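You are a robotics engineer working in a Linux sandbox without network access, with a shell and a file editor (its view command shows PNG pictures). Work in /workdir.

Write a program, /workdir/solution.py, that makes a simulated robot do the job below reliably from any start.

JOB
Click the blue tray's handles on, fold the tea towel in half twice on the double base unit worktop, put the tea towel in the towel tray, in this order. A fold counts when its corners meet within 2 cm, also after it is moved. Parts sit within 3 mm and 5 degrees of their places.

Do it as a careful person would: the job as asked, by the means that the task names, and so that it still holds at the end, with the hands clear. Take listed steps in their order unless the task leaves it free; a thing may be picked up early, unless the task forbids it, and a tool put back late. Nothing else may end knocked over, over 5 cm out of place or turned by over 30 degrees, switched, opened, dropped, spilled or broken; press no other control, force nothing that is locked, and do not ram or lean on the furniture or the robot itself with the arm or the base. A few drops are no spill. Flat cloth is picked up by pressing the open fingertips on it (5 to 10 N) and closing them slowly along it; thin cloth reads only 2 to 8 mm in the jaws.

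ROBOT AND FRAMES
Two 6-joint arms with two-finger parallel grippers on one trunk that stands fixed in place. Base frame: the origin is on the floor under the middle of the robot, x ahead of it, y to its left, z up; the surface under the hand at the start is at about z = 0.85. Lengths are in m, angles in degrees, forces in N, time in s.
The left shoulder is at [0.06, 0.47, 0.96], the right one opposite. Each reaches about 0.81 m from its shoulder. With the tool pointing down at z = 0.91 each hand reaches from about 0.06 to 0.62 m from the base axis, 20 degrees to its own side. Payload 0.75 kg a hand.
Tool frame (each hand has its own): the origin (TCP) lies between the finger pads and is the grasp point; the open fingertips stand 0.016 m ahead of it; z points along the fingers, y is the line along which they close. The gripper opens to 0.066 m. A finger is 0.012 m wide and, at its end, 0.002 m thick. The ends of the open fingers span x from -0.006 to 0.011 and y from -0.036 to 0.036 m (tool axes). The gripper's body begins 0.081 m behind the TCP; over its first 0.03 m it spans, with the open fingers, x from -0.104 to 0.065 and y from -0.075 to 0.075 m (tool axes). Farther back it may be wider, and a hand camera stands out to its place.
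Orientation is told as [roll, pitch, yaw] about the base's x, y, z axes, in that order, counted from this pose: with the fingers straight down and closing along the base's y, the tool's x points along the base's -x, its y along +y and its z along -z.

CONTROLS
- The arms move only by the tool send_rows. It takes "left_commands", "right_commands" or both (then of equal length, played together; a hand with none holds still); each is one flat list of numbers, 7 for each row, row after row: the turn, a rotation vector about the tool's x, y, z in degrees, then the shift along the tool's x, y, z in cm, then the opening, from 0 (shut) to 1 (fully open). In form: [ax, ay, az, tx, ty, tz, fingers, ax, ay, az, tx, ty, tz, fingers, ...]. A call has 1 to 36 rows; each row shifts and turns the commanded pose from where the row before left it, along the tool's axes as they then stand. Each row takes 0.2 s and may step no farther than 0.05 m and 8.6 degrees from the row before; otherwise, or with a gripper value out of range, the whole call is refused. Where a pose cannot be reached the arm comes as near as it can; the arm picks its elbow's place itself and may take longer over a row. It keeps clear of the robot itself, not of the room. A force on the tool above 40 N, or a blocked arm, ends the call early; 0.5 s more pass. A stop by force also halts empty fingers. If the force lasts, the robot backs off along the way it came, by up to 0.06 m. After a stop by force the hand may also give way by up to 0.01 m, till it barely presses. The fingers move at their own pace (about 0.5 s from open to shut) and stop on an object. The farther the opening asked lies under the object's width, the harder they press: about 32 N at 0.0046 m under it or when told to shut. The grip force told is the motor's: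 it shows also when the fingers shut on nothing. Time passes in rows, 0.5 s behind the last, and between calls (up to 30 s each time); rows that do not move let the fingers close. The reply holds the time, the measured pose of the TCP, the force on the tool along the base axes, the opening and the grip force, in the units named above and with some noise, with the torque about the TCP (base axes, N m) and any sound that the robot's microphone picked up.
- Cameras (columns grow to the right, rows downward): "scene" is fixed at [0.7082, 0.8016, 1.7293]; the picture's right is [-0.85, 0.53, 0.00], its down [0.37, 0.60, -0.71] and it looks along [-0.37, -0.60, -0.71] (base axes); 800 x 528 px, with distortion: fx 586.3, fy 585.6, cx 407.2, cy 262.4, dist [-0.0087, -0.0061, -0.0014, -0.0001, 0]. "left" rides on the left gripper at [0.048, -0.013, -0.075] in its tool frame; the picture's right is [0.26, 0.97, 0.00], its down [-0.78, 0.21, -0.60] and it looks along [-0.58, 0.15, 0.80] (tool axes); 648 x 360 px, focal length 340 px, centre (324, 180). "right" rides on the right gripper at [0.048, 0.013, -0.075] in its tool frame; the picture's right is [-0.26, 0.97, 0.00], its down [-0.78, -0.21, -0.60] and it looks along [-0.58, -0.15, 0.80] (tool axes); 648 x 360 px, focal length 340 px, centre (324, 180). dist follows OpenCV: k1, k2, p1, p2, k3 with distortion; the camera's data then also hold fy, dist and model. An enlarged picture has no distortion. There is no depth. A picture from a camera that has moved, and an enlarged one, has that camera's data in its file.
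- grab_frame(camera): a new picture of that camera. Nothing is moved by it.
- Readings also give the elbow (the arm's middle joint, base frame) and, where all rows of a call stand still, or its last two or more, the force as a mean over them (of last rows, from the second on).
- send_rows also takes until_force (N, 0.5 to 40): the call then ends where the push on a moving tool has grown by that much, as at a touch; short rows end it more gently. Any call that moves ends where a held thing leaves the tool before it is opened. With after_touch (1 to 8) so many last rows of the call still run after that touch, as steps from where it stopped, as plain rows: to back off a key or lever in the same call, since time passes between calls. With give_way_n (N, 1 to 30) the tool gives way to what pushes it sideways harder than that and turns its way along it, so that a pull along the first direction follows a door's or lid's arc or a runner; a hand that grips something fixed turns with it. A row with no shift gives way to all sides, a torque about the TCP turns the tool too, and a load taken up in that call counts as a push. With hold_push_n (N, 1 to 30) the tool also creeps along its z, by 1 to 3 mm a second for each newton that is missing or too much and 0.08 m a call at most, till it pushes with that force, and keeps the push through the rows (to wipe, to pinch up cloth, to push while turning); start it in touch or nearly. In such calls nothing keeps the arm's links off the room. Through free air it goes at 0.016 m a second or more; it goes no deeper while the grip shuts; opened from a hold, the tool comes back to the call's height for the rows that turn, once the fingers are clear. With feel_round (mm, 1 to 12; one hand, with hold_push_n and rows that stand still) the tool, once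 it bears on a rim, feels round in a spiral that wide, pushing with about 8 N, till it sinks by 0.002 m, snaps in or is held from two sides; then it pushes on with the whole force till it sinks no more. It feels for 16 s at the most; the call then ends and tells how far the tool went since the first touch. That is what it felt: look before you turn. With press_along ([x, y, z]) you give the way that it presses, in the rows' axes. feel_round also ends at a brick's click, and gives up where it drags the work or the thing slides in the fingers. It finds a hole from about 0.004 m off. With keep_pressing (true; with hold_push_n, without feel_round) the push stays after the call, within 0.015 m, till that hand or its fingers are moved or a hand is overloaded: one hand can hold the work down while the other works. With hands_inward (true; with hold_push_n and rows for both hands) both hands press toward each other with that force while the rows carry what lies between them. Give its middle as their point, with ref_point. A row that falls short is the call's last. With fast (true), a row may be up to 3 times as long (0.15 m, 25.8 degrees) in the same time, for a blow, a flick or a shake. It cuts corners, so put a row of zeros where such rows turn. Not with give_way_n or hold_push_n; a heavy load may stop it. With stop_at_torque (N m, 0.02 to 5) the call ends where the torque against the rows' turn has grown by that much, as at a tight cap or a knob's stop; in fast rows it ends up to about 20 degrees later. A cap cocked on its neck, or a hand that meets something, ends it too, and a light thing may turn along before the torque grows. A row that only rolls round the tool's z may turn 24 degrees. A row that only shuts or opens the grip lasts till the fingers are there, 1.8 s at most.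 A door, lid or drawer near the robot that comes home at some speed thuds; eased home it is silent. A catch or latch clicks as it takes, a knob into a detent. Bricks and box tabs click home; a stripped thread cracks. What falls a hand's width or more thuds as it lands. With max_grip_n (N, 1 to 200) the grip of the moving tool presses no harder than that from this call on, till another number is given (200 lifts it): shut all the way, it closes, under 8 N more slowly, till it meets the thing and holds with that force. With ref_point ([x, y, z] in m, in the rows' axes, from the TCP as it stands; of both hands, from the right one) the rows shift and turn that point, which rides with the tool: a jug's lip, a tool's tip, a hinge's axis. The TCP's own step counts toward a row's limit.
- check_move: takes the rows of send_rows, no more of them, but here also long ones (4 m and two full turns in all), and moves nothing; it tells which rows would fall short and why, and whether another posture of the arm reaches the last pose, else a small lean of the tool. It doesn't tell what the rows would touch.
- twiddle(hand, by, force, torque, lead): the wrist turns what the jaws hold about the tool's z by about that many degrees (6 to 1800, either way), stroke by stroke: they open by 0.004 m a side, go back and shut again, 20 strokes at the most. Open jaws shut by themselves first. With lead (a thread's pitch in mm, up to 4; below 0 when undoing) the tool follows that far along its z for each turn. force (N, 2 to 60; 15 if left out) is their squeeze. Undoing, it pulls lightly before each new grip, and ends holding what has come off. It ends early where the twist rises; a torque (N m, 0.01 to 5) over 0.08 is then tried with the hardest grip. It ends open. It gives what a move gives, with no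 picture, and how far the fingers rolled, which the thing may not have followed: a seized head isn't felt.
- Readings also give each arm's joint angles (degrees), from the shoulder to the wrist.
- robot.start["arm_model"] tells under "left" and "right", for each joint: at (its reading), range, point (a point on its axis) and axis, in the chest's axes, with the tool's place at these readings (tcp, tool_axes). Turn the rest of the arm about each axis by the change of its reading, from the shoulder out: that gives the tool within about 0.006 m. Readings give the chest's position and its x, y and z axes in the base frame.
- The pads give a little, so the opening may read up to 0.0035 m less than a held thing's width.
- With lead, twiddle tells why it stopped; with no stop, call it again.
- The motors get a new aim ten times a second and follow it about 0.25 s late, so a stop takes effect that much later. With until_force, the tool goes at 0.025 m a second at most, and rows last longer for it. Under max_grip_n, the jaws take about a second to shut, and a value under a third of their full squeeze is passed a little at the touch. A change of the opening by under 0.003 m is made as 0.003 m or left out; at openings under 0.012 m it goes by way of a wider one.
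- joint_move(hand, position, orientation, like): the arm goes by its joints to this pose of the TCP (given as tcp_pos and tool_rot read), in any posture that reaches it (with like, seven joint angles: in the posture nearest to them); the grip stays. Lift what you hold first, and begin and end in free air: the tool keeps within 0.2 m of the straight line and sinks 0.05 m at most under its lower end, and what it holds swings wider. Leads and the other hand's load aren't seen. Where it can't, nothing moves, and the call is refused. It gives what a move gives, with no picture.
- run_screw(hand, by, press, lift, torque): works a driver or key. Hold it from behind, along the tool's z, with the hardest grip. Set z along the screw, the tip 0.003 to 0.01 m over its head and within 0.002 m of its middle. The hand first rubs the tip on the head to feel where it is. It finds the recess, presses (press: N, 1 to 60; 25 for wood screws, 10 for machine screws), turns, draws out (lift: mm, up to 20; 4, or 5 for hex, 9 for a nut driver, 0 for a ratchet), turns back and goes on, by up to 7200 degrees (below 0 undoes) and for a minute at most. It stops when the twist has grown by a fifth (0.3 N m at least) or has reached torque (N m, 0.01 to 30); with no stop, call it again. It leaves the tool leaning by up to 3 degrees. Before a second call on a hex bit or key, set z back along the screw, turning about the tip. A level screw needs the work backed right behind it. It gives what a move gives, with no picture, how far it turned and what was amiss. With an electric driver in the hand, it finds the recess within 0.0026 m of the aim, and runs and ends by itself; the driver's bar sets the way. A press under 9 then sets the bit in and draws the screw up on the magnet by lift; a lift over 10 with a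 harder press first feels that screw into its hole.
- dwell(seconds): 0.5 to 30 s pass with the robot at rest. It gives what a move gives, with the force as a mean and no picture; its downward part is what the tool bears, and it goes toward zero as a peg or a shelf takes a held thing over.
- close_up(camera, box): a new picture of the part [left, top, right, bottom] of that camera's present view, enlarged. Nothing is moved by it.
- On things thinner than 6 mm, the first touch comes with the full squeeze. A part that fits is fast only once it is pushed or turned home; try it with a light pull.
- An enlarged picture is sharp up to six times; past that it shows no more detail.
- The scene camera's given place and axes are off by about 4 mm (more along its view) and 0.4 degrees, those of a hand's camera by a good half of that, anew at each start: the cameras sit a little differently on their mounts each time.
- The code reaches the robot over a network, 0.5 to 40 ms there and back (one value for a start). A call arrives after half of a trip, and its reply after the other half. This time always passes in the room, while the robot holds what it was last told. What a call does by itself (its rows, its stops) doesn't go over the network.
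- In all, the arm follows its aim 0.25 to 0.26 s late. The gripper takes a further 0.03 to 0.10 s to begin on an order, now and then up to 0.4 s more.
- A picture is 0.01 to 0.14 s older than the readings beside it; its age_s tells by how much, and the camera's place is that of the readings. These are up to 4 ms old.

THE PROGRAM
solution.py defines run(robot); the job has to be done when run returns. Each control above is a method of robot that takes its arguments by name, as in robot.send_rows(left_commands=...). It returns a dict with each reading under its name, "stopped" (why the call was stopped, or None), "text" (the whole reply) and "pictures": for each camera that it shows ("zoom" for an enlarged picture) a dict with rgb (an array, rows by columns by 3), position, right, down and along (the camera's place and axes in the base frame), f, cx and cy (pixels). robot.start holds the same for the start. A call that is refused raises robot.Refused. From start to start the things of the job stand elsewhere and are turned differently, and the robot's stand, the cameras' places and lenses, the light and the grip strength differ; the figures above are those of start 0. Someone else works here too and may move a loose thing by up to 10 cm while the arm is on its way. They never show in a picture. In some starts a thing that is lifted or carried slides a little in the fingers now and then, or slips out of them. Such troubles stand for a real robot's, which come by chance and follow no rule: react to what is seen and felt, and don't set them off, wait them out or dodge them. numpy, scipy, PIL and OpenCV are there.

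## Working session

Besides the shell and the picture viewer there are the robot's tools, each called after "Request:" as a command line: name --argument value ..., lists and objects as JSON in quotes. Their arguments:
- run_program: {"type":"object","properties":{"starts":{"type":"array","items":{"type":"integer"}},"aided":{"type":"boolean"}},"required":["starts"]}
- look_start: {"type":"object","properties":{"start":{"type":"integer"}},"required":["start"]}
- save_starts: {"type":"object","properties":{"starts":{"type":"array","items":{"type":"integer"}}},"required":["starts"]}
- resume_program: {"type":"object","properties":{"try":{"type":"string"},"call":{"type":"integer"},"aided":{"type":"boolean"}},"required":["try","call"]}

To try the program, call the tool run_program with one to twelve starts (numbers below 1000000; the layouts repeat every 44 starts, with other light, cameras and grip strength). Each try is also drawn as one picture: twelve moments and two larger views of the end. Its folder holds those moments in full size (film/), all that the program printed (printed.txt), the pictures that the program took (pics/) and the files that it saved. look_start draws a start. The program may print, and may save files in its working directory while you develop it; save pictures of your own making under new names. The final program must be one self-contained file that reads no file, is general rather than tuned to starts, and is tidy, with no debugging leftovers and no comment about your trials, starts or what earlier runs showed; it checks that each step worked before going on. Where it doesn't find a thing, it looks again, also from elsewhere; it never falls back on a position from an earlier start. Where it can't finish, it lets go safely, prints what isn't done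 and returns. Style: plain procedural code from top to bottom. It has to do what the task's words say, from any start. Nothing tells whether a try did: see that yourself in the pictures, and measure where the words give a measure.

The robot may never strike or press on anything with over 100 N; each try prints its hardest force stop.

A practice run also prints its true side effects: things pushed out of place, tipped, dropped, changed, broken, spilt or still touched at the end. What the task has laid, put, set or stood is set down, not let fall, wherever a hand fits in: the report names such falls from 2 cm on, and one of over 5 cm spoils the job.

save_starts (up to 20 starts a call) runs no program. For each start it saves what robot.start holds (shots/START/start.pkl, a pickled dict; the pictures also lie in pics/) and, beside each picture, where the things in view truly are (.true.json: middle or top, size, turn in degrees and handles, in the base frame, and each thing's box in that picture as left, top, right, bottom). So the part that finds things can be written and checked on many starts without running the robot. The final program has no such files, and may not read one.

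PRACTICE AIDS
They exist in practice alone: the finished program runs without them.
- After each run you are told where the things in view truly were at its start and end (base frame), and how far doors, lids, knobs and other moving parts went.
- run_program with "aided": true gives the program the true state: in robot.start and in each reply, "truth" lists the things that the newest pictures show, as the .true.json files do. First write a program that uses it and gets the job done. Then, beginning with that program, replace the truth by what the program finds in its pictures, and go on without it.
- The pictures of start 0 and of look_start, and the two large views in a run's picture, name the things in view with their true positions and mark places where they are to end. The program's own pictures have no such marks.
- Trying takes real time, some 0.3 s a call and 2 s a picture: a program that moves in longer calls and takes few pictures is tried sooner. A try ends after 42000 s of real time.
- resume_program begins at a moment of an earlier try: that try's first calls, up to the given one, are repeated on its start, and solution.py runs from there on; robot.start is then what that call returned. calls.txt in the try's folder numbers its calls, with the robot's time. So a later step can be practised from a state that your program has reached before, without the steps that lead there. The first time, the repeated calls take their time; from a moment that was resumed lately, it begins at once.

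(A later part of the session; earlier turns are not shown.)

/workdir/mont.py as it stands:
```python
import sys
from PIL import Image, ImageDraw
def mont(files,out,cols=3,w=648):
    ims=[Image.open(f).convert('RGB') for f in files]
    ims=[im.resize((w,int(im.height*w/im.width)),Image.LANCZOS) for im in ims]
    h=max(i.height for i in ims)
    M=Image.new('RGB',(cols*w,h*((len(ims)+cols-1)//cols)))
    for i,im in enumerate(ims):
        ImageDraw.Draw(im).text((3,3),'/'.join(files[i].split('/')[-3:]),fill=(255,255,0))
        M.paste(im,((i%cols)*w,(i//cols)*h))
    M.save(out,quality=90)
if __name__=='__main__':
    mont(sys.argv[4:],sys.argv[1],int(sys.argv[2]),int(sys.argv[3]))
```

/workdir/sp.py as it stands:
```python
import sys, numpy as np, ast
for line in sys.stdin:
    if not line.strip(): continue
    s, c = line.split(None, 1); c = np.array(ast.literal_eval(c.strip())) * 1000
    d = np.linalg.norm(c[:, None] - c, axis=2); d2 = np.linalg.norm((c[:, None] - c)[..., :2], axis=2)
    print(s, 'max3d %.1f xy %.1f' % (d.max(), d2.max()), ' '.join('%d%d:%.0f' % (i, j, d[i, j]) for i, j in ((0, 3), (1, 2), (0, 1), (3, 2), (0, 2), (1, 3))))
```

```bash
cd /workdir && cmp solution.py final_049.py && python sp.py <<'EOF'
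4012 [[0.473, -0.188, 0.855], [0.461, -0.196, 0.861], [0.472, -0.193, 0.864], [0.465, -0.196, 0.855]]
4013 [[0.46, -0.183, 0.855], [0.45, -0.196, 0.861], [0.462, -0.193, 0.863], [0.454, -0.193, 0.855]]
4014 [[0.5, -0.175, 0.855], [0.493, -0.185, 0.86], [0.501, -0.179, 0.865], [0.496, -0.188, 0.855]]
4015 [[0.499, -0.232, 0.855], [0.49, -0.246, 0.86], [0.503, -0.241, 0.863], [0.494, -0.243, 0.855]]
4016 [[0.46, -0.193, 0.855], [0.45, -0.202, 0.86], [0.459, -0.196, 0.864], [0.454, -0.205, 0.855]]
4017 [[0.528, -0.252, 0.855], [0.525, -0.262, 0.861], [0.536, -0.259, 0.864], [0.522, -0.263, 0.855]]
4018 [[0.5, -0.108, 0.855], [0.492, -0.119, 0.86], [0.498, -0.111, 0.864], [0.497, -0.121, 0.855]]
4019 [[0.482, -0.248, 0.855], [0.478, -0.259, 0.859], [0.483, -0.252, 0.864], [0.474, -0.261, 0.855]]
4020 [[0.453, -0.211, 0.855], [0.441, -0.225, 0.86], [0.453, -0.22, 0.864], [0.449, -0.222, 0.855]]
4021 [[0.47, -0.208, 0.855], [0.466, -0.221, 0.86], [0.471, -0.213, 0.865], [0.468, -0.221, 0.855]]
4022 [[0.465, -0.188, 0.855], [0.46, -0.197, 0.859], [0.465, -0.191, 0.864], [0.46, -0.201, 0.855]]
4023 [[0.526, -0.203, 0.855], [0.519, -0.211, 0.86], [0.524, -0.204, 0.865], [0.523, -0.217, 0.855]]
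EOF
cat runs/049_*/printed.txt; python mont.py v/m.png 4 450 $(for d in runs/049_*; do ls $d/pics/*zoom.png | tail -1; done)
```

```text
4012 max3d 15.6 xy 14.4 03:11 12:12 01:16 32:12 02:10 13:7
4013 max3d 17.5 xy 16.4 03:12 12:13 01:17 32:11 02:13 13:8
4014 max3d 14.4 xy 13.6 03:14 12:11 01:13 32:14 02:11 13:7
4015 max3d 17.4 xy 16.6 03:12 12:14 01:17 32:12 02:13 13:7
4016 max3d 14.4 xy 13.5 03:13 12:12 01:14 32:14 02:10 13:7
4017 max3d 17.1 xy 14.6 03:13 12:12 01:12 32:17 02:14 13:7
4018 max3d 14.5 xy 13.6 03:13 12:11 01:14 32:13 02:10 13:7
4019 max3d 15.6 xy 15.3 03:15 12:10 01:12 32:16 02:10 13:6
4020 max3d 19.1 xy 18.4 03:12 12:14 01:19 32:10 02:13 13:10
4021 max3d 14.5 xy 13.6 03:13 12:11 01:14 32:13 02:11 13:5
4022 max3d 14.4 xy 13.9 03:14 12:9 01:11 32:14 02:9 13:6
4023 max3d 16.4 xy 14.3 03:14 12:10 01:12 32:16 02:10 13:9
```

View /workdir/v/m.png

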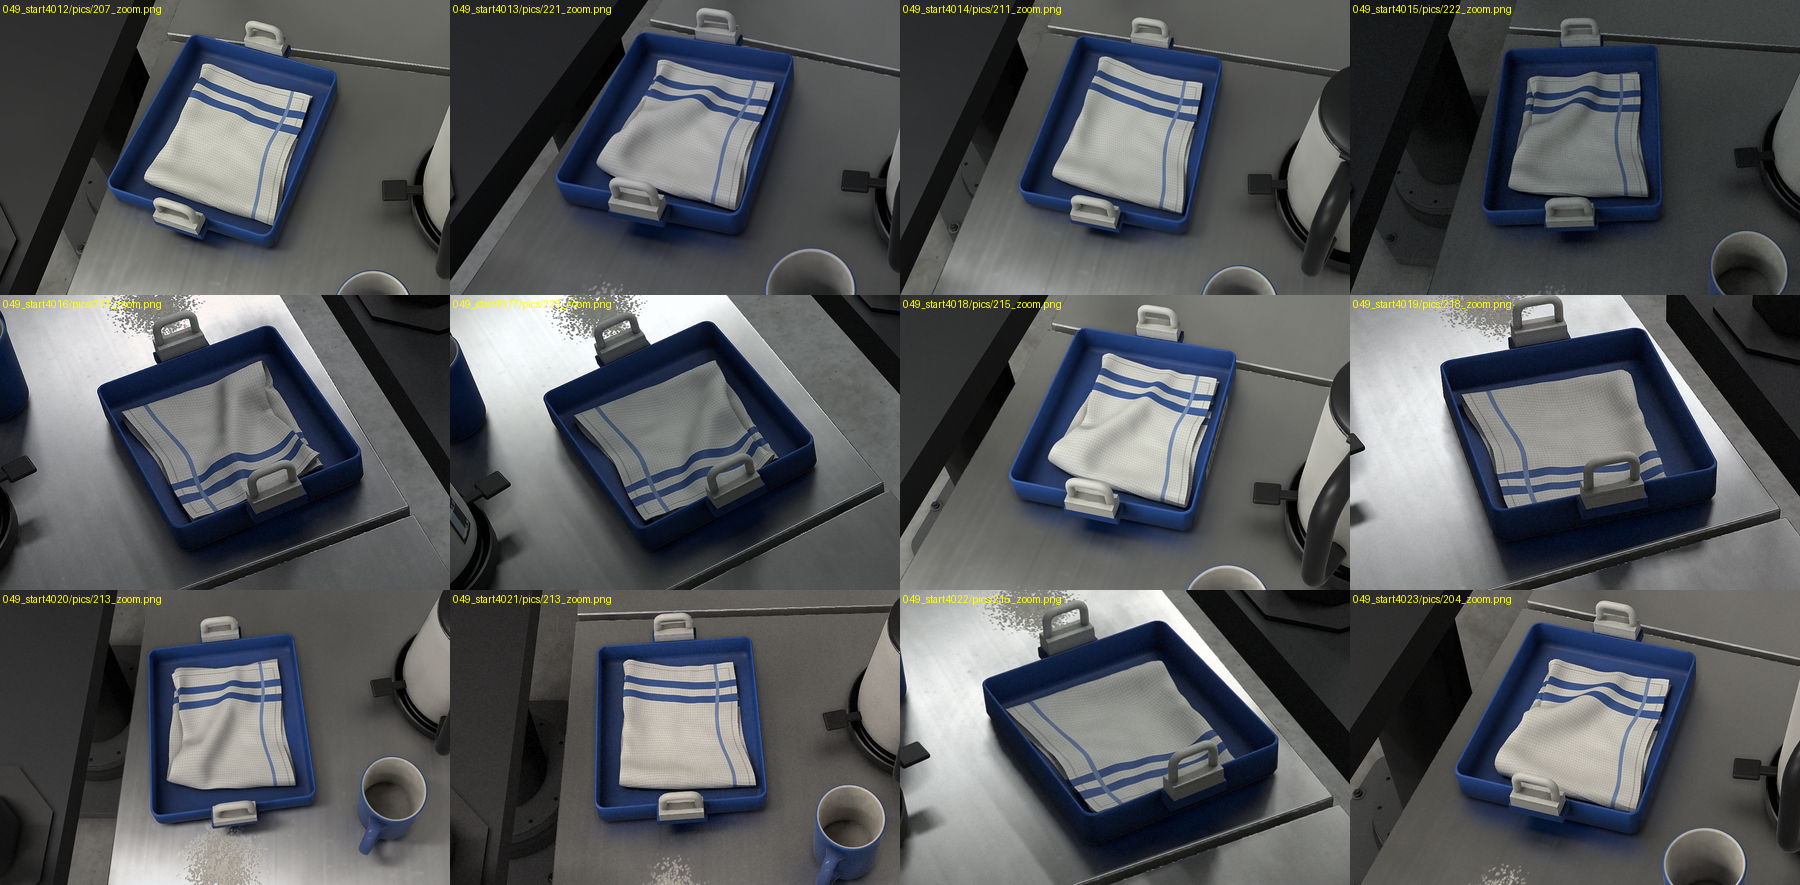

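```bash
cd /workdir && cmp solution.py final_049.py && echo same && wc -l solution.py && grep -n -i -E "open\(|pickle|truth|imwrite|debug|DEV|start [0-9]|trial" solution.py | head -20; cat sp.py; ls
```

```text
same
1393 solution.py
import sys, numpy as np, ast
for line in sys.stdin:
    if not line.strip(): continue
    s, c = line.split(None, 1); c = np.array(ast.literal_eval(c.strip())) * 1000
    d = np.linalg.norm(c[:, None] - c, axis=2); d2 = np.linalg.norm((c[:, None] - c)[..., :2], axis=2)
    print(s, 'max3d %.1f xy %.1f' % (d.max(), d2.max()), ' '.join('%d%d:%.0f' % (i, j, d[i, j]) for i, j in ((0, 3), (1, 2), (0, 1), (3, 2), (0, 2), (1, 3))))
__pycache__
cal1.py
cal2.py
cal3.pkl
cal3.py
cal4.py
cal5.py
clr.py
dec.py
dev.py
dry.py
dry2.py
endv.py
ex.sh
exp.py
exp016.py
exp2.py
exp_see.py
exph.py
f-01_start.jpg
final_043.py
final_047.py
final_049.py
fing.py
fr.py
fr2.py
fr3.py
head.py
ik.py
kp.py
lay.py
lg.sh
lib0.py
lib1.py
lib2.py
mk.sh
mkfinal.sh
mkres.sh
mont.py
opt2.py
opt3.py
opt4.py
ov1.py
pics
pj.py
pk.py
pp.txt
rect.py
reg.py
reg2.py
reg3.py
reg4.py
reg5.py
reg6.py
res2.py
res3.py
res4.py
res5.py
res6.py
res7.py
runs
see2.py
shots
sing.py
solution.py
sp.py
src
src_021
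src_022
src_024
src_025
src_028
src_031
src_038
src_039
src_040
src_042
src_043
src_047
src_049
st1.py
st2.py
st3.py
st4.py
st5.py
st6.py
st7.py
start0
stiff.py
summ.py
t_cal.py
t_e2.py
t_e3.py
t_edge.py
t_find.py
t_find2.py
t_h.py
t_h2.py
t_hov.py
t_l2.py
t_land.py
t_park.py
t_park2.py
t_rep.py
t_scene.py
t_share.py
t_tab.py
t_tray.py
t_tray2.py
t_tray3.py
t_tray4.py
t_under.py
tab.py
tmpl.py
tmpl2.py
tmpl3.py
v
vis.py
```

Request:
run_program --starts '[4024,4025,4026,4027,4028,4029,4030,4031,4032,4033,4034,4035]' --aided false

```text
start 4024: the program ran to its end; ended at 306 s after 182 calls; force stops 0; side effects: none; picture: runs/050_start4024/film.png
truly, at the start (base frame, m): towel tray middle [0.388, -0.293, 0.876], turned -95.0 degrees; tray handle middle [0.383, -0.237, 0.877], turned -99.0 degrees; tray handle middle [0.375, -0.327, 0.877], turned -91.0 degrees; tea towel middle [0.462, 0.1, 0.851], its own corners [[0.301, 0.295, 0.855], [0.304, -0.068, 0.854], [0.605, -0.082, 0.852], [0.602, 0.281, 0.851]], 100% lying open; double base unit worktop top [0.598, 0.235, 0.85], turned -90.0 degrees; cloth tray top [0.388, -0.293, 0.854], turned -95.0 degrees; kettle switch middle [0.6, -0.319, 0.888], turned to 0.0 degrees (shut 0.0, open 14.0); kettle lid middle [0.709, -0.304, 1.065], turned to -0.0 degrees (shut 0.0, open 82.0); mug middle [0.59, -0.49, 0.897], turned -120.0 degrees; electric kettle middle [0.699, -0.33, 0.964], turned -110.0 degrees
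truly, at the end (base frame, m): towel tray middle [0.388, -0.294, 0.876], turned -96.0 degrees; tray handle middle [0.401, -0.167, 0.913], turned -96.0 degrees; tray handle middle [0.376, -0.422, 0.913], turned -96.0 degrees; tea towel middle [0.394, -0.288, 0.861], its own corners [[0.482, -0.207, 0.855], [0.47, -0.217, 0.86], [0.479, -0.211, 0.865], [0.475, -0.215, 0.855]], 27% lying open; double base unit worktop top [0.598, 0.235, 0.85], turned -90.0 degrees; cloth tray top [0.388, -0.294, 0.854], turned -96.0 degrees; steel mixing bowl middle [0.43, 0.44, 0.912], turned -90.0 degrees
truly, parts that move: kettle switch turns from 0 (shut) to 14 (open) degrees: 0 at the start, 0 to 0 on the way, 0 at the end; kettle lid turns from 0 (shut) to 82 (open) degrees: -0 at the start, -0 to -0 on the way, -0 at the end; food waste caddy lid turns from 0 (shut) to 108 (open) degrees: -0 at the start, -0 to -0 on the way, -0 at the end; food waste caddy handle turns from -94 (shut) to 94 (open) degrees: -94 at the start, -94 to -94 on the way, -94 at the end; left double base unit door turns from 0 (shut) to 108 (open) degrees: 0 at the start, 0 to 0 on the way, 0 at the end; right double base unit door turns from 0 (shut) to 108 (open) degrees: 0 at the start, 0 to 0 on the way, 0 at the end; top drawer slides from 0 (shut) to 565 (open) mm: 0 at the start, 0 to 0 on the way, 0 at the end; second drawer slides from 0 (shut) to 565 (open) mm: 0 at the start, 0 to 0 on the way, 0 at the end

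start 4025: the program ran to its end; ended at 295 s after 176 calls; force stops 0; side effects: none; picture: runs/050_start4025/film.png
truly, at the start (base frame, m): towel tray middle [0.382, -0.345, 0.876], turned -93.0 degrees; tray handle middle [0.375, -0.289, 0.877], turned -97.0 degrees; tray handle middle [0.37, -0.379, 0.877], turned -89.0 degrees; tea towel middle [0.445, 0.045, 0.851], its own corners [[0.285, 0.24, 0.855], [0.287, -0.123, 0.854], [0.586, -0.138, 0.852], [0.586, 0.225, 0.851]], 100% lying open; double base unit worktop top [0.598, 0.185, 0.85], turned -90.0 degrees; cloth tray top [0.382, -0.345, 0.854], turned -93.0 degrees; steel mixing bowl middle [0.43, 0.39, 0.912], turned -90.0 degrees; food waste caddy lid middle [0.729, 0.38, 1.045], turned to -0.0 degrees (shut 0.0, open 108.0); food waste caddy middle [0.73, 0.38, 0.944], turned -90.0 degrees; food waste caddy handle middle [0.824, 0.38, 1.003], turned to -94.0 degrees (shut -94.0, open 94.0); kettle switch middle [0.6, -0.369, 0.888], turned to 0.0 degrees (shut 0.0, open 14.0); kettle lid middle [0.709, -0.354, 1.065], turned to -0.0 degrees (shut 0.0, open 82.0)
truly, at the end (base frame, m): towel tray middle [0.381, -0.347, 0.876], turned -93.0 degrees; tray handle middle [0.388, -0.219, 0.913], turned -94.0 degrees; tray handle middle [0.374, -0.474, 0.913], turned -93.0 degrees; tea towel middle [0.382, -0.349, 0.86], its own corners [[0.456, -0.252, 0.855], [0.45, -0.265, 0.86], [0.463, -0.261, 0.862], [0.454, -0.265, 0.855]], 28% lying open; double base unit worktop top [0.598, 0.185, 0.85], turned -90.0 degrees; cloth tray top [0.381, -0.347, 0.854], turned -93.0 degrees; steel mixing bowl middle [0.43, 0.39, 0.912], turned -90.0 degrees
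truly, parts that move: food waste caddy lid turns from 0 (shut) to 108 (open) degrees: -0 at the start, -0 to -0 on the way, -0 at the end; food waste caddy handle turns from -94 (shut) to 94 (open) degrees: -94 at the start, -94 to -94 on the way, -94 at the end; kettle switch turns from 0 (shut) to 14 (open) degrees: 0 at the start, 0 to 0 on the way, 0 at the end; kettle lid turns from 0 (shut) to 82 (open) degrees: -0 at the start, -0 to -0 on the way, -0 at the end; right double base unit door turns from 0 (shut) to 108 (open) degrees: 0 at the start, 0 to 0 on the way, 0 at the end; left double base unit door turns from 0 (shut) to 108 (open) degrees: 0 at the start, 0 to 0 on the way, 0 at the end; top drawer slides from 0 (shut) to 565 (open) mm: 0 at the start, 0 to 0 on the way, 0 at the end; second drawer slides from 0 (shut) to 565 (open) mm: 0 at the start, 0 to 0 on the way, 0 at the end

start 4026: the program ran to its end; ended at 288 s after 175 calls; force stops 0; side effects: none; picture: runs/050_start4026/film.png
truly, at the start (base frame, m): towel tray middle [0.398, -0.34, 0.876], turned -90.0 degrees; tray handle middle [0.388, -0.285, 0.877], turned -94.0 degrees; tray handle middle [0.388, -0.375, 0.877], turned -86.0 degrees; tea towel middle [0.472, 0.093, 0.851], its own corners [[0.313, 0.289, 0.855], [0.313, -0.074, 0.854], [0.613, -0.09, 0.852], [0.613, 0.273, 0.851]], 100% lying open; double base unit worktop top [0.598, 0.235, 0.85], turned -90.0 degrees; cloth tray top [0.398, -0.34, 0.854], turned -90.0 degrees; steel mixing bowl middle [0.43, 0.44, 0.912], turned -90.0 degrees; food waste caddy lid middle [0.729, 0.43, 1.045], turned to -0.0 degrees (shut 0.0, open 108.0); kettle switch middle [0.6, -0.319, 0.888], turned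 to 0.0 degrees (shut 0.0, open 14.0); food waste caddy middle [0.73, 0.43, 0.944], turned -90.0 degrees; kettle lid middle [0.709, -0.304, 1.065], turned to -0.0 degrees (shut 0.0, open 82.0); mug middle [0.59, -0.49, 0.897], turned -120.0 degrees; electric kettle middle [0.699, -0.33, 0.964], turned -110.0 degrees; food waste caddy handle middle [0.824, 0.43, 1.003], turned to -94.0 degrees (shut -94.0, open 94.0)
truly, at the end (base frame, m): towel tray middle [0.398, -0.34, 0.876], turned -90.0 degrees; tray handle middle [0.399, -0.212, 0.913], turned -90.0 degrees; tray handle middle [0.397, -0.468, 0.913], turned -90.0 degrees; tea towel middle [0.406, -0.339, 0.859], its own corners [[0.485, -0.248, 0.855], [0.479, -0.256, 0.86], [0.487, -0.252, 0.864], [0.478, -0.259, 0.855]], 28% lying open; double base unit worktop top [0.598, 0.235, 0.85], turned -90.0 degrees; cloth tray top [0.398, -0.34, 0.854], turned -90.0 degrees; steel mixing bowl middle [0.43, 0.44, 0.912], turned -90.0 degrees
truly, parts that move: food waste caddy lid turns from 0 (shut) to 108 (open) degrees: -0 at the start, -0 to -0 on the way, -0 at the end; kettle switch turns from 0 (shut) to 14 (open) degrees: 0 at the start, 0 to 0 on the way, 0 at the end; kettle lid turns from 0 (shut) to 82 (open) degrees: -0 at the start, -0 to -0 on the way, -0 at the end; food waste caddy handle turns from -94 (shut) to 94 (open) degrees: -94 at the start, -94 to -94 on the way, -94 at the end; right double base unit door turns from 0 (shut) to 108 (open) degrees: 0 at the start, 0 to 0 on the way, 0 at the end; left double base unit door turns from 0 (shut) to 108 (open) degrees: 0 at the start, 0 to 0 on the way, 0 at the end; top drawer slides from 0 (shut) to 565 (open) mm: 0 at the start, 0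 to 0 on the way, 0 at the end; second drawer slides from 0 (shut) to 565 (open) mm: 0 at the start, 0 to 0 on the way, 0 at the end

start 4027: the program ran to its end; ended at 293 s after 176 calls; force stops 0; side effects: none; picture: runs/050_start4027/film.png
truly, at the start (base frame, m): towel tray middle [0.369, -0.27, 0.876], turned 172.0 degrees; tray handle middle [0.425, -0.267, 0.877], turned 168.0 degrees; tray handle middle [0.335, -0.255, 0.877], turned 176.0 degrees; tea towel middle [0.457, 0.105, 0.851], its own corners [[0.28, 0.286, 0.855], [0.315, -0.076, 0.854], [0.615, -0.064, 0.852], [0.581, 0.297, 0.851]], 100% lying open; double base unit worktop top [0.598, 0.235, 0.85], turned -90.0 degrees; cloth tray top [0.369, -0.27, 0.854], turned 172.0 degrees; mug middle [0.59, -0.49, 0.897], turned -120.0 degrees; kettle switch middle [0.6, -0.319, 0.888], turned to 0.0 degrees (shut 0.0, open 14.0); kettle lid middle [0.709, -0.303, 1.065], turned to -0.0 degrees (shut 0.0, open 82.0); electric kettle middle [0.699, -0.33, 0.964], turned -110.0 degrees; top drawer middle [0.528, -0.425, 0.726], slid to 0.0 (shut 0.0, open 0.565); tumbler middle [0.62, -0.65, 0.896], turned -90.0 degrees; kettle base middle [0.71, -0.3, 0.861], turned -110.0 degrees; steel mixing bowl middle [0.43, 0.44, 0.912], turned -90.0 degrees
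truly, at the end (base frame, m): towel tray middle [0.368, -0.269, 0.876], turned 172.0 degrees; tray handle middle [0.495, -0.286, 0.913], turned 172.0 degrees; tray handle middle [0.241, -0.252, 0.913], turned 172.0 degrees; tea towel middle [0.37, -0.27, 0.859], its own corners [[0.289, -0.182, 0.855], [0.295, -0.19, 0.86], [0.292, -0.178, 0.862], [0.299, -0.188, 0.855]], 29% lying open; double base unit worktop top [0.598, 0.235, 0.85], turned -90.0 degrees; cloth tray top [0.368, -0.269, 0.854], turned 172.0 degrees; steel mixing bowl middle [0.43, 0.44, 0.912], turned -90.0 degrees
truly, parts that move: kettle switch turns from 0 (shut) to 14 (open) degrees: 0 at the start, 0 to 0 on the way, 0 at the end; kettle lid turns from 0 (shut) to 82 (open) degrees: -0 at the start, -0 to -0 on the way, -0 at the end; top drawer slides from 0 (shut) to 565 (open) mm: 0 at the start, 0 to 0 on the way, 0 at the end; food waste caddy lid turns from 0 (shut) to 108 (open) degrees: -0 at the start, -0 to -0 on the way, -0 at the end; right double base unit door turns from 0 (shut) to 108 (open) degrees: 0 at the start, 0 to 0 on the way, 0 at the end; food waste caddy handle turns from -94 (shut) to 94 (open) degrees: -94 at the start, -94 to -94 on the way, -94 at the end; second drawer slides from 0 (shut) to 565 (open) mm: 0 at the start, 0 to 0 on the way, 0 at the end; left double base unit door turns from 0 (shut) to 108 (open) degrees: 0 at the start, 0 to 0 on the way, 0 at the end

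start 4028: the program ran to its end; ended at 298 s after 179 calls; force stops 0; side effects: none; picture: runs/050_start4028/film.png
truly, at the start (base frame, m): towel tray middle [0.382, -0.271, 0.876], turned -89.0 degrees; tray handle middle [0.372, -0.216, 0.877], turned -93.0 degrees; tray handle middle [0.373, -0.306, 0.877], turned -85.0 degrees; tea towel middle [0.428, 0.099, 0.851], its own corners [[0.262, 0.289, 0.855], [0.275, -0.074, 0.854], [0.576, -0.079, 0.852], [0.563, 0.284, 0.851]], 100% lying open; double base unit worktop top [0.598, 0.235, 0.85], turned -90.0 degrees; cloth tray top [0.382, -0.271, 0.854], turned -89.0 degrees; kettle switch middle [0.6, -0.319, 0.888], turned to 0.0 degrees (shut 0.0, open 14.0); kettle lid middle [0.709, -0.304, 1.065], turned to -0.0 degrees (shut 0.0, open 82.0); mug middle [0.59, -0.49, 0.897], turned -120.0 degrees; electric kettle middle [0.699, -0.33, 0.964], turned -110.0 degrees; kettle base middle [0.71, -0.3, 0.861], turned -110.0 degrees
truly, at the end (base frame, m): towel tray middle [0.382, -0.272, 0.876], turned -89.0 degrees; tray handle middle [0.38, -0.144, 0.913], turned -89.0 degrees; tray handle middle [0.385, -0.4, 0.913], turned -89.0 degrees; tea towel middle [0.387, -0.277, 0.86], its own corners [[0.464, -0.182, 0.856], [0.454, -0.191, 0.86], [0.461, -0.183, 0.864], [0.457, -0.195, 0.855]], 27% lying open; double base unit worktop top [0.598, 0.235, 0.85], turned -90.0 degrees; cloth tray top [0.382, -0.272, 0.854], turned -89.0 degrees; steel mixing bowl middle [0.43, 0.44, 0.912], turned -90.0 degrees
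truly, parts that move: kettle switch turns from 0 (shut) to 14 (open) degrees: 0 at the start, 0 to 0 on the way, 0 at the end; kettle lid turns from 0 (shut) to 82 (open) degrees: -0 at the start, -0 to -0 on the way, -0 at the end; food waste caddy lid turns from 0 (shut) to 108 (open) degrees: -0 at the start, -0 to -0 on the way, -0 at the end; food waste caddy handle turns from -94 (shut) to 94 (open) degrees: -94 at the start, -94 to -94 on the way, -94 at the end; left double base unit door turns from 0 (shut) to 108 (open) degrees: 0 at the start, 0 to 0 on the way, 0 at the end; right double base unit door turns from 0 (shut) to 108 (open) degrees: 0 at the start, 0 to 0 on the way, 0 at the end; top drawer slides from 0 (shut) to 565 (open) mm: 0 at the start, 0 to 0 on the way, 0 at the end; second drawer slides from 0 (shut) to 565 (open) mm: 0 at the start, 0 to 0 on the way, 0 at the end

start 4029: the program ran to its end; ended at 315 s after 188 calls; force stops 0; side effects: none; picture: runs/050_start4029/film.png
truly, at the start (base frame, m): towel tray middle [0.397, -0.262, 0.876], turned -179.0 degrees; tray handle middle [0.452, -0.251, 0.877], turned 177.0 degrees; tray handle middle [0.362, -0.252, 0.877], turned -175.0 degrees; tea towel middle [0.45, 0.088, 0.851], its own corners [[0.278, 0.273, 0.855], [0.303, -0.09, 0.854], [0.603, -0.086, 0.852], [0.579, 0.277, 0.851]], 100% lying open; double base unit worktop top [0.598, 0.235, 0.85], turned -90.0 degrees; cloth tray top [0.397, -0.262, 0.854], turned -179.0 degrees; kettle switch middle [0.6, -0.319, 0.888], turned to 0.0 degrees (shut 0.0, open 14.0); kettle lid middle [0.709, -0.303, 1.065], turned to -0.0 degrees (shut 0.0, open 82.0)
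truly, at the end (base frame, m): towel tray middle [0.395, -0.262, 0.876], turned -179.0 degrees; tray handle middle [0.523, -0.259, 0.913], turned -178.0 degrees; tray handle middle [0.267, -0.264, 0.913], turned -179.0 degrees; tea towel middle [0.397, -0.263, 0.859], its own corners [[0.305, -0.184, 0.855], [0.319, -0.189, 0.86], [0.312, -0.181, 0.864], [0.316, -0.19, 0.855]], 28% lying open; double base unit worktop top [0.598, 0.235, 0.85], turned -90.0 degrees; cloth tray top [0.395, -0.262, 0.854], turned -179.0 degrees; steel mixing bowl middle [0.43, 0.44, 0.912], turned -90.0 degrees
truly, parts that move: kettle switch turns from 0 (shut) to 14 (open) degrees: 0 at the start, 0 to 0 on the way, 0 at the end; kettle lid turns from 0 (shut) to 82 (open) degrees: -0 at the start, -0 to -0 on the way, -0 at the end; food waste caddy lid turns from 0 (shut) to 108 (open) degrees: -0 at the start, -0 to -0 on the way, -0 at the end; food waste caddy handle turns from -94 (shut) to 94 (open) degrees: -94 at the start, -94 to -94 on the way, -94 at the end; left double base unit door turns from 0 (shut) to 108 (open) degrees: 0 at the start, 0 to 0 on the way, 0 at the end; right double base unit door turns from 0 (shut) to 108 (open) degrees: 0 at the start, 0 to 0 on the way, 0 at the end; top drawer slides from 0 (shut) to 565 (open) mm: 0 at the start, 0 to 0 on the way, 0 at the end; second drawer slides from 0 (shut) to 565 (open) mm: 0 at the start, 0 to 0 on the way, 0 at the end

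start 4030: the program ran to its end; ended at 278 s after 170 calls; force stops 0; side effects: none; picture: runs/050_start4030/film.png
truly, at the start (base frame, m): towel tray middle [0.403, -0.327, 0.876], turned -88.0 degrees; tray handle middle [0.391, -0.272, 0.877], turned -92.0 degrees; tray handle middle [0.393, -0.362, 0.877], turned -84.0 degrees; tea towel middle [0.425, 0.027, 0.851], its own corners [[0.249, 0.208, 0.855], [0.281, -0.154, 0.854], [0.582, -0.143, 0.852], [0.55, 0.219, 0.851]], 100% lying open; double base unit worktop top [0.598, 0.185, 0.85], turned -90.0 degrees; cloth tray top [0.403, -0.327, 0.854], turned -88.0 degrees; steel mixing bowl middle [0.43, 0.39, 0.912], turned -90.0 degrees; food waste caddy lid middle [0.729, 0.38, 1.045], turned to -0.0 degrees (shut 0.0, open 108.0); food waste caddy middle [0.73, 0.38, 0.944], turned -90.0 degrees; kettle switch middle [0.6, -0.369, 0.888], turned to 0.0 degrees (shut 0.0, open 14.0); kettle lid middle [0.709, -0.353, 1.065], turned to -0.0 degrees (shut 0.0, open 82.0); food waste caddy handle middle [0.824, 0.38, 1.003], turned to -94.0 degrees (shut -94.0, open 94.0)
truly, at the end (base frame, m): towel tray middle [0.402, -0.327, 0.876], turned -89.0 degrees; tray handle middle [0.399, -0.199, 0.913], turned -89.0 degrees; tray handle middle [0.405, -0.455, 0.913], turned -89.0 degrees; tea towel middle [0.409, -0.327, 0.86], its own corners [[0.483, -0.23, 0.855], [0.474, -0.24, 0.86], [0.483, -0.234, 0.865], [0.476, -0.242, 0.855]], 27% lying open; double base unit worktop top [0.598, 0.185, 0.85], turned -90.0 degrees; cloth tray top [0.402, -0.327, 0.854], turned -89.0 degrees; steel mixing bowl middle [0.43, 0.39, 0.912], turned -90.0 degrees
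truly, parts that move: food waste caddy lid turns from 0 (shut) to 108 (open) degrees: -0 at the start, -0 to -0 on the way, -0 at the end; kettle switch turns from 0 (shut) to 14 (open) degrees: 0 at the start, 0 to 0 on the way, 0 at the end; kettle lid turns from 0 (shut) to 82 (open) degrees: -0 at the start, -0 to -0 on the way, -0 at the end; food waste caddy handle turns from -94 (shut) to 94 (open) degrees: -94 at the start, -94 to -94 on the way, -94 at the end; left double base unit door turns from 0 (shut) to 108 (open) degrees: 0 at the start, 0 to 0 on the way, 0 at the end; right double base unit door turns from 0 (shut) to 108 (open) degrees: 0 at the start, 0 to 0 on the way, 0 at the end; top drawer slides from 0 (shut) to 565 (open) mm: 0 at the start, 0 to 0 on the way, 0 at the end; second drawer slides from 0 (shut) to 565 (open) mm: 0 at the start, 0 to 0 on the way, 0 at the end

start 4031: the program ran to its end; ended at 303 s after 183 calls; force stops 0; side effects: none; picture: runs/050_start4031/film.png
truly, at the start (base frame, m): towel tray middle [0.437, -0.371, 0.876], turned -84.0 degrees; tray handle middle [0.421, -0.317, 0.877], turned -88.0 degrees; tray handle middle [0.431, -0.407, 0.877], turned -80.0 degrees; tea towel middle [0.48, 0.042, 0.851], its own corners [[0.299, 0.218, 0.855], [0.342, -0.143, 0.854], [0.642, -0.124, 0.852], [0.6, 0.237, 0.851]], 100% lying open; double base unit worktop top [0.648, 0.185, 0.85], turned -90.0 degrees; cloth tray top [0.437, -0.371, 0.854], turned -84.0 degrees; steel mixing bowl middle [0.48, 0.39, 0.912], turned -90.0 degrees
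truly, at the end (base frame, m): towel tray middle [0.437, -0.371, 0.876], turned -84.0 degrees; tray handle middle [0.423, -0.244, 0.913], turned -83.0 degrees; tray handle middle [0.452, -0.499, 0.913], turned -84.0 degrees; tea towel middle [0.435, -0.369, 0.859], its own corners [[0.506, -0.271, 0.855], [0.497, -0.281, 0.86], [0.507, -0.276, 0.864], [0.502, -0.283, 0.855]], 28% lying open; double base unit worktop top [0.648, 0.185, 0.85], turned -90.0 degrees; cloth tray top [0.437, -0.371, 0.854], turned -84.0 degrees; steel mixing bowl middle [0.48, 0.39, 0.912], turned -90.0 degrees
truly, parts that move: kettle switch turns from 0 (shut) to 14 (open) degrees: 0 at the start, 0 to 0 on the way, 0 at the end; food waste caddy lid turns from 0 (shut) to 108 (open) degrees: -0 at the start, -0 to -0 on the way, -0 at the end; kettle lid turns from 0 (shut) to 82 (open) degrees: -0 at the start, -0 to -0 on the way, -0 at the end; food waste caddy handle turns from -94 (shut) to 94 (open) degrees: -94 at the start, -94 to -94 on the way, -94 at the end; left double base unit door turns from 0 (shut) to 108 (open) degrees: 0 at the start, 0 to 0 on the way, 0 at the end; right double base unit door turns from 0 (shut) to 108 (open) degrees: 0 at the start, 0 to 0 on the way, 0 at the end; top drawer slides from 0 (shut) to 565 (open) mm: 0 at the start, 0 to 0 on the way, 0 at the end; second drawer slides from 0 (shut) to 565 (open) mm: 0 at the start, 0 to 0 on the way, 0 at the end

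start 4032: the program ran to its end; ended at 307 s after 180 calls; force stops 0; side effects: none; picture: runs/050_start4032/film.png
truly, at the start (base frame, m): towel tray middle [0.382, -0.298, 0.876], turned -90.0 degrees; tray handle middle [0.373, -0.243, 0.877], turned -94.0 degrees; tray handle middle [0.372, -0.333, 0.877], turned -86.0 degrees; tea towel middle [0.488, 0.102, 0.851], its own corners [[0.314, 0.285, 0.855], [0.343, -0.077, 0.854], [0.643, -0.07, 0.852], [0.615, 0.292, 0.851]], 100% lying open; double base unit worktop top [0.598, 0.235, 0.85], turned -90.0 degrees; cloth tray top [0.382, -0.298, 0.854], turned -90.0 degrees; kettle switch middle [0.6, -0.319, 0.888], turned to 0.0 degrees (shut 0.0, open 14.0); kettle lid middle [0.709, -0.303, 1.065], turned to -0.0 degrees (shut 0.0, open 82.0); mug middle [0.59, -0.49, 0.897], turned -120.0 degrees; electric kettle middle [0.699, -0.33, 0.964], turned -110.0 degrees; kettle base middle [0.71, -0.3, 0.861], turned -110.0 degrees
truly, at the end (base frame, m): towel tray middle [0.383, -0.295, 0.876], turned -91.0 degrees; tray handle middle [0.385, -0.167, 0.913], turned -91.0 degrees; tray handle middle [0.382, -0.423, 0.913], turned -91.0 degrees; tea towel middle [0.389, -0.294, 0.859], its own corners [[0.463, -0.197, 0.855], [0.456, -0.209, 0.86], [0.465, -0.205, 0.865], [0.456, -0.208, 0.855]], 28% lying open; double base unit worktop top [0.598, 0.235, 0.85], turned -90.0 degrees; cloth tray top [0.383, -0.295, 0.854], turned -91.0 degrees; steel mixing bowl middle [0.43, 0.44, 0.912], turned -90.0 degrees
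truly, parts that move: kettle switch turns from 0 (shut) to 14 (open) degrees: 0 at the start, 0 to 0 on the way, 0 at the end; kettle lid turns from 0 (shut) to 82 (open) degrees: -0 at the start, -0 to -0 on the way, -0 at the end; food waste caddy lid turns from 0 (shut) to 108 (open) degrees: -0 at the start, -0 to -0 on the way, -0 at the end; right double base unit door turns from 0 (shut) to 108 (open) degrees: 0 at the start, 0 to 0 on the way, 0 at the end; food waste caddy handle turns from -94 (shut) to 94 (open) degrees: -94 at the start, -94 to -94 on the way, -94 at the end; left double base unit door turns from 0 (shut) to 108 (open) degrees: 0 at the start, 0 to 0 on the way, 0 at the end; top drawer slides from 0 (shut) to 565 (open) mm: 0 at the start, 0 to 0 on the way, 0 at the end; second drawer slides from 0 (shut) to 565 (open) mm: 0 at the start, 0 to 0 on the way, 0 at the end

start 4033: the program ran to its end; ended at 280 s after 175 calls; force stops 0; side effects: none; picture: runs/050_start4033/film.png
truly, at the start (base frame, m): towel tray middle [0.378, -0.387, 0.876], turned -92.0 degrees; tray handle middle [0.37, -0.332, 0.877], turned -96.0 degrees; tray handle middle [0.367, -0.422, 0.877], turned -88.0 degrees; tea towel middle [0.443, 0.002, 0.851], its own corners [[0.273, 0.189, 0.855], [0.294, -0.174, 0.854], [0.595, -0.173, 0.852], [0.574, 0.19, 0.851]], 100% lying open; double base unit worktop top [0.598, 0.135, 0.85], turned -90.0 degrees; cloth tray top [0.378, -0.387, 0.854], turned -92.0 degrees; steel mixing bowl middle [0.43, 0.34, 0.912], turned -90.0 degrees; food waste caddy lid middle [0.729, 0.33, 1.045], turned to -0.0 degrees (shut 0.0, open 108.0); food waste caddy middle [0.73, 0.33, 0.944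], turned -90.0 degrees; kettle switch middle [0.6, -0.419, 0.888], turned to 0.0 degrees (shut 0.0, open 14.0)
truly, at the end (base frame, m): towel tray middle [0.377, -0.388, 0.876], turned -92.0 degrees; tray handle middle [0.38, -0.26, 0.913], turned -91.0 degrees; tray handle middle [0.373, -0.516, 0.913], turned -92.0 degrees; tea towel middle [0.378, -0.391, 0.86], its own corners [[0.458, -0.299, 0.855], [0.449, -0.311, 0.86], [0.458, -0.305, 0.863], [0.454, -0.31, 0.855]], 27% lying open; double base unit worktop top [0.598, 0.135, 0.85], turned -90.0 degrees; cloth tray top [0.377, -0.388, 0.854], turned -92.0 degrees; steel mixing bowl middle [0.43, 0.34, 0.912], turned -90.0 degrees
truly, parts that move: food waste caddy lid turns from 0 (shut) to 108 (open) degrees: -0 at the start, -0 to -0 on the way, -0 at the end; kettle switch turns from 0 (shut) to 14 (open) degrees: 0 at the start, 0 to 0 on the way, 0 at the end; right double base unit door turns from 0 (shut) to 108 (open) degrees: 0 at the start, 0 to 0 on the way, 0 at the end; kettle lid turns from 0 (shut) to 82 (open) degrees: -0 at the start, -0 to -0 on the way, -0 at the end; food waste caddy handle turns from -94 (shut) to 94 (open) degrees: -94 at the start, -94 to -94 on the way, -94 at the end; left double base unit door turns from 0 (shut) to 108 (open) degrees: 0 at the start, 0 to 0 on the way, 0 at the end; top drawer slides from 0 (shut) to 565 (open) mm: 0 at the start, 0 to 0 on the way, 0 at the end; second drawer slides from 0 (shut) to 565 (open) mm: 0 at the start, 0 to 0 on the way, 0 at the end

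start 4034: the program ran to its end; ended at 276 s after 165 calls; force stops 0; side effects: none; picture: runs/050_start4034/film.png
truly, at the start (base frame, m): towel tray middle [0.382, -0.266, 0.876], turned -92.0 degrees; tray handle middle [0.375, -0.211, 0.877], turned -96.0 degrees; tray handle middle [0.371, -0.301, 0.877], turned -88.0 degrees; tea towel middle [0.428, 0.102, 0.851], its own corners [[0.259, 0.29, 0.855], [0.278, -0.073, 0.854], [0.578, -0.074, 0.852], [0.561, 0.289, 0.851]], 100% lying open; double base unit worktop top [0.598, 0.235, 0.85], turned -90.0 degrees; cloth tray top [0.382, -0.266, 0.854], turned -92.0 degrees; kettle switch middle [0.6, -0.319, 0.888], turned to 0.0 degrees (shut 0.0, open 14.0); kettle lid middle [0.709, -0.303, 1.065], turned to -0.0 degrees (shut 0.0, open 82.0); mug middle [0.59, -0.49, 0.897], turned -120.0 degrees; electric kettle middle [0.699, -0.33, 0.964], turned -110.0 degrees; kettle base middle [0.71, -0.3, 0.861], turned -110.0 degrees; top drawer middle [0.528, -0.425, 0.726], slid to 0.0 (shut 0.0, open 0.565); tumbler middle [0.62, -0.65, 0.896], turned -90.0 degrees
truly, at the end (base frame, m): towel tray middle [0.381, -0.267, 0.876], turned -93.0 degrees; tray handle middle [0.387, -0.139, 0.913], turned -92.0 degrees; tray handle middle [0.375, -0.395, 0.913], turned -93.0 degrees; tea towel middle [0.388, -0.264, 0.859], its own corners [[0.475, -0.181, 0.855], [0.465, -0.187, 0.86], [0.471, -0.178, 0.863], [0.467, -0.193, 0.855]], 29% lying open; double base unit worktop top [0.598, 0.235, 0.85], turned -90.0 degrees; cloth tray top [0.381, -0.267, 0.854], turned -93.0 degrees; steel mixing bowl middle [0.43, 0.44, 0.912], turned -90.0 degrees
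truly, parts that move: kettle switch turns from 0 (shut) to 14 (open) degrees: 0 at the start, 0 to 0 on the way, 0 at the end; kettle lid turns from 0 (shut) to 82 (open) degrees: -0 at the start, -0 to -0 on the way, -0 at the end; top drawer slides from 0 (shut) to 565 (open) mm: 0 at the start, 0 to 0 on the way, 0 at the end; food waste caddy lid turns from 0 (shut) to 108 (open) degrees: -0 at the start, -0 to -0 on the way, -0 at the end; food waste caddy handle turns from -94 (shut) to 94 (open) degrees: -94 at the start, -94 to -94 on the way, -94 at the end; right double base unit door turns from 0 (shut) to 108 (open) degrees: 0 at the start, 0 to 0 on the way, 0 at the end; second drawer slides from 0 (shut) to 565 (open) mm: 0 at the start, 0 to 0 on the way, 0 at the end; left double base unit door turns from 0 (shut) to 108 (open) degrees: 0 at the start, 0 to 0 on the way, 0 at the end

start 4035: the program ran to its end; ended at 276 s after 165 calls; force stops 0; side effects: none; picture: runs/050_start4035/film.png
truly, at the start (base frame, m): towel tray middle [0.385, -0.328, 0.876], turned -90.0 degrees; tray handle middle [0.375, -0.273, 0.877], turned -94.0 degrees; tray handle middle [0.375, -0.363, 0.877], turned -86.0 degrees; tea towel middle [0.466, 0.045, 0.851], its own corners [[0.279, 0.215, 0.855], [0.334, -0.144, 0.854], [0.634, -0.115, 0.852], [0.579, 0.244, 0.851]], 100% lying open; double base unit worktop top [0.598, 0.185, 0.85], turned -90.0 degrees; cloth tray top [0.385, -0.328, 0.854], turned -90.0 degrees; steel mixing bowl middle [0.43, 0.39, 0.912], turned -90.0 degrees; kettle switch middle [0.6, -0.369, 0.888], turned to 0.0 degrees (shut 0.0, open 14.0); kettle lid middle [0.709, -0.354, 1.065], turned to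 -0.0 degrees (shut 0.0, open 82.0)
truly, at the end (base frame, m): towel tray middle [0.384, -0.327, 0.876], turned -90.0 degrees; tray handle middle [0.384, -0.199, 0.913], turned -90.0 degrees; tray handle middle [0.383, -0.455, 0.913], turned -91.0 degrees; tea towel middle [0.394, -0.327, 0.859], its own corners [[0.473, -0.235, 0.855], [0.463, -0.244, 0.86], [0.469, -0.237, 0.864], [0.47, -0.247, 0.855]], 28% lying open; double base unit worktop top [0.598, 0.185, 0.85], turned -90.0 degrees; cloth tray top [0.384, -0.327, 0.854], turned -90.0 degrees; steel mixing bowl middle [0.43, 0.39, 0.912], turned -90.0 degrees
truly, parts that move: kettle switch turns from 0 (shut) to 14 (open) degrees: 0 at the start, 0 to 0 on the way, 0 at the end; kettle lid turns from 0 (shut) to 82 (open) degrees: -0 at the start, -0 to -0 on the way, -0 at the end; food waste caddy lid turns from 0 (shut) to 108 (open) degrees: -0 at the start, -0 to -0 on the way, -0 at the end; food waste caddy handle turns from -94 (shut) to 94 (open) degrees: -94 at the start, -94 to -94 on the way, -94 at the end; right double base unit door turns from 0 (shut) to 108 (open) degrees: 0 at the start, 0 to 0 on the way, 0 at the end; left double base unit door turns from 0 (shut) to 108 (open) degrees: 0 at the start, 0 to 0 on the way, 0 at the end; top drawer slides from 0 (shut) to 565 (open) mm: 0 at the start, 0 to 0 on the way, 0 at the end; second drawer slides from 0 (shut) to 565 (open) mm: 0 at the start, 0 to 0 on the way, 0 at the end
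```

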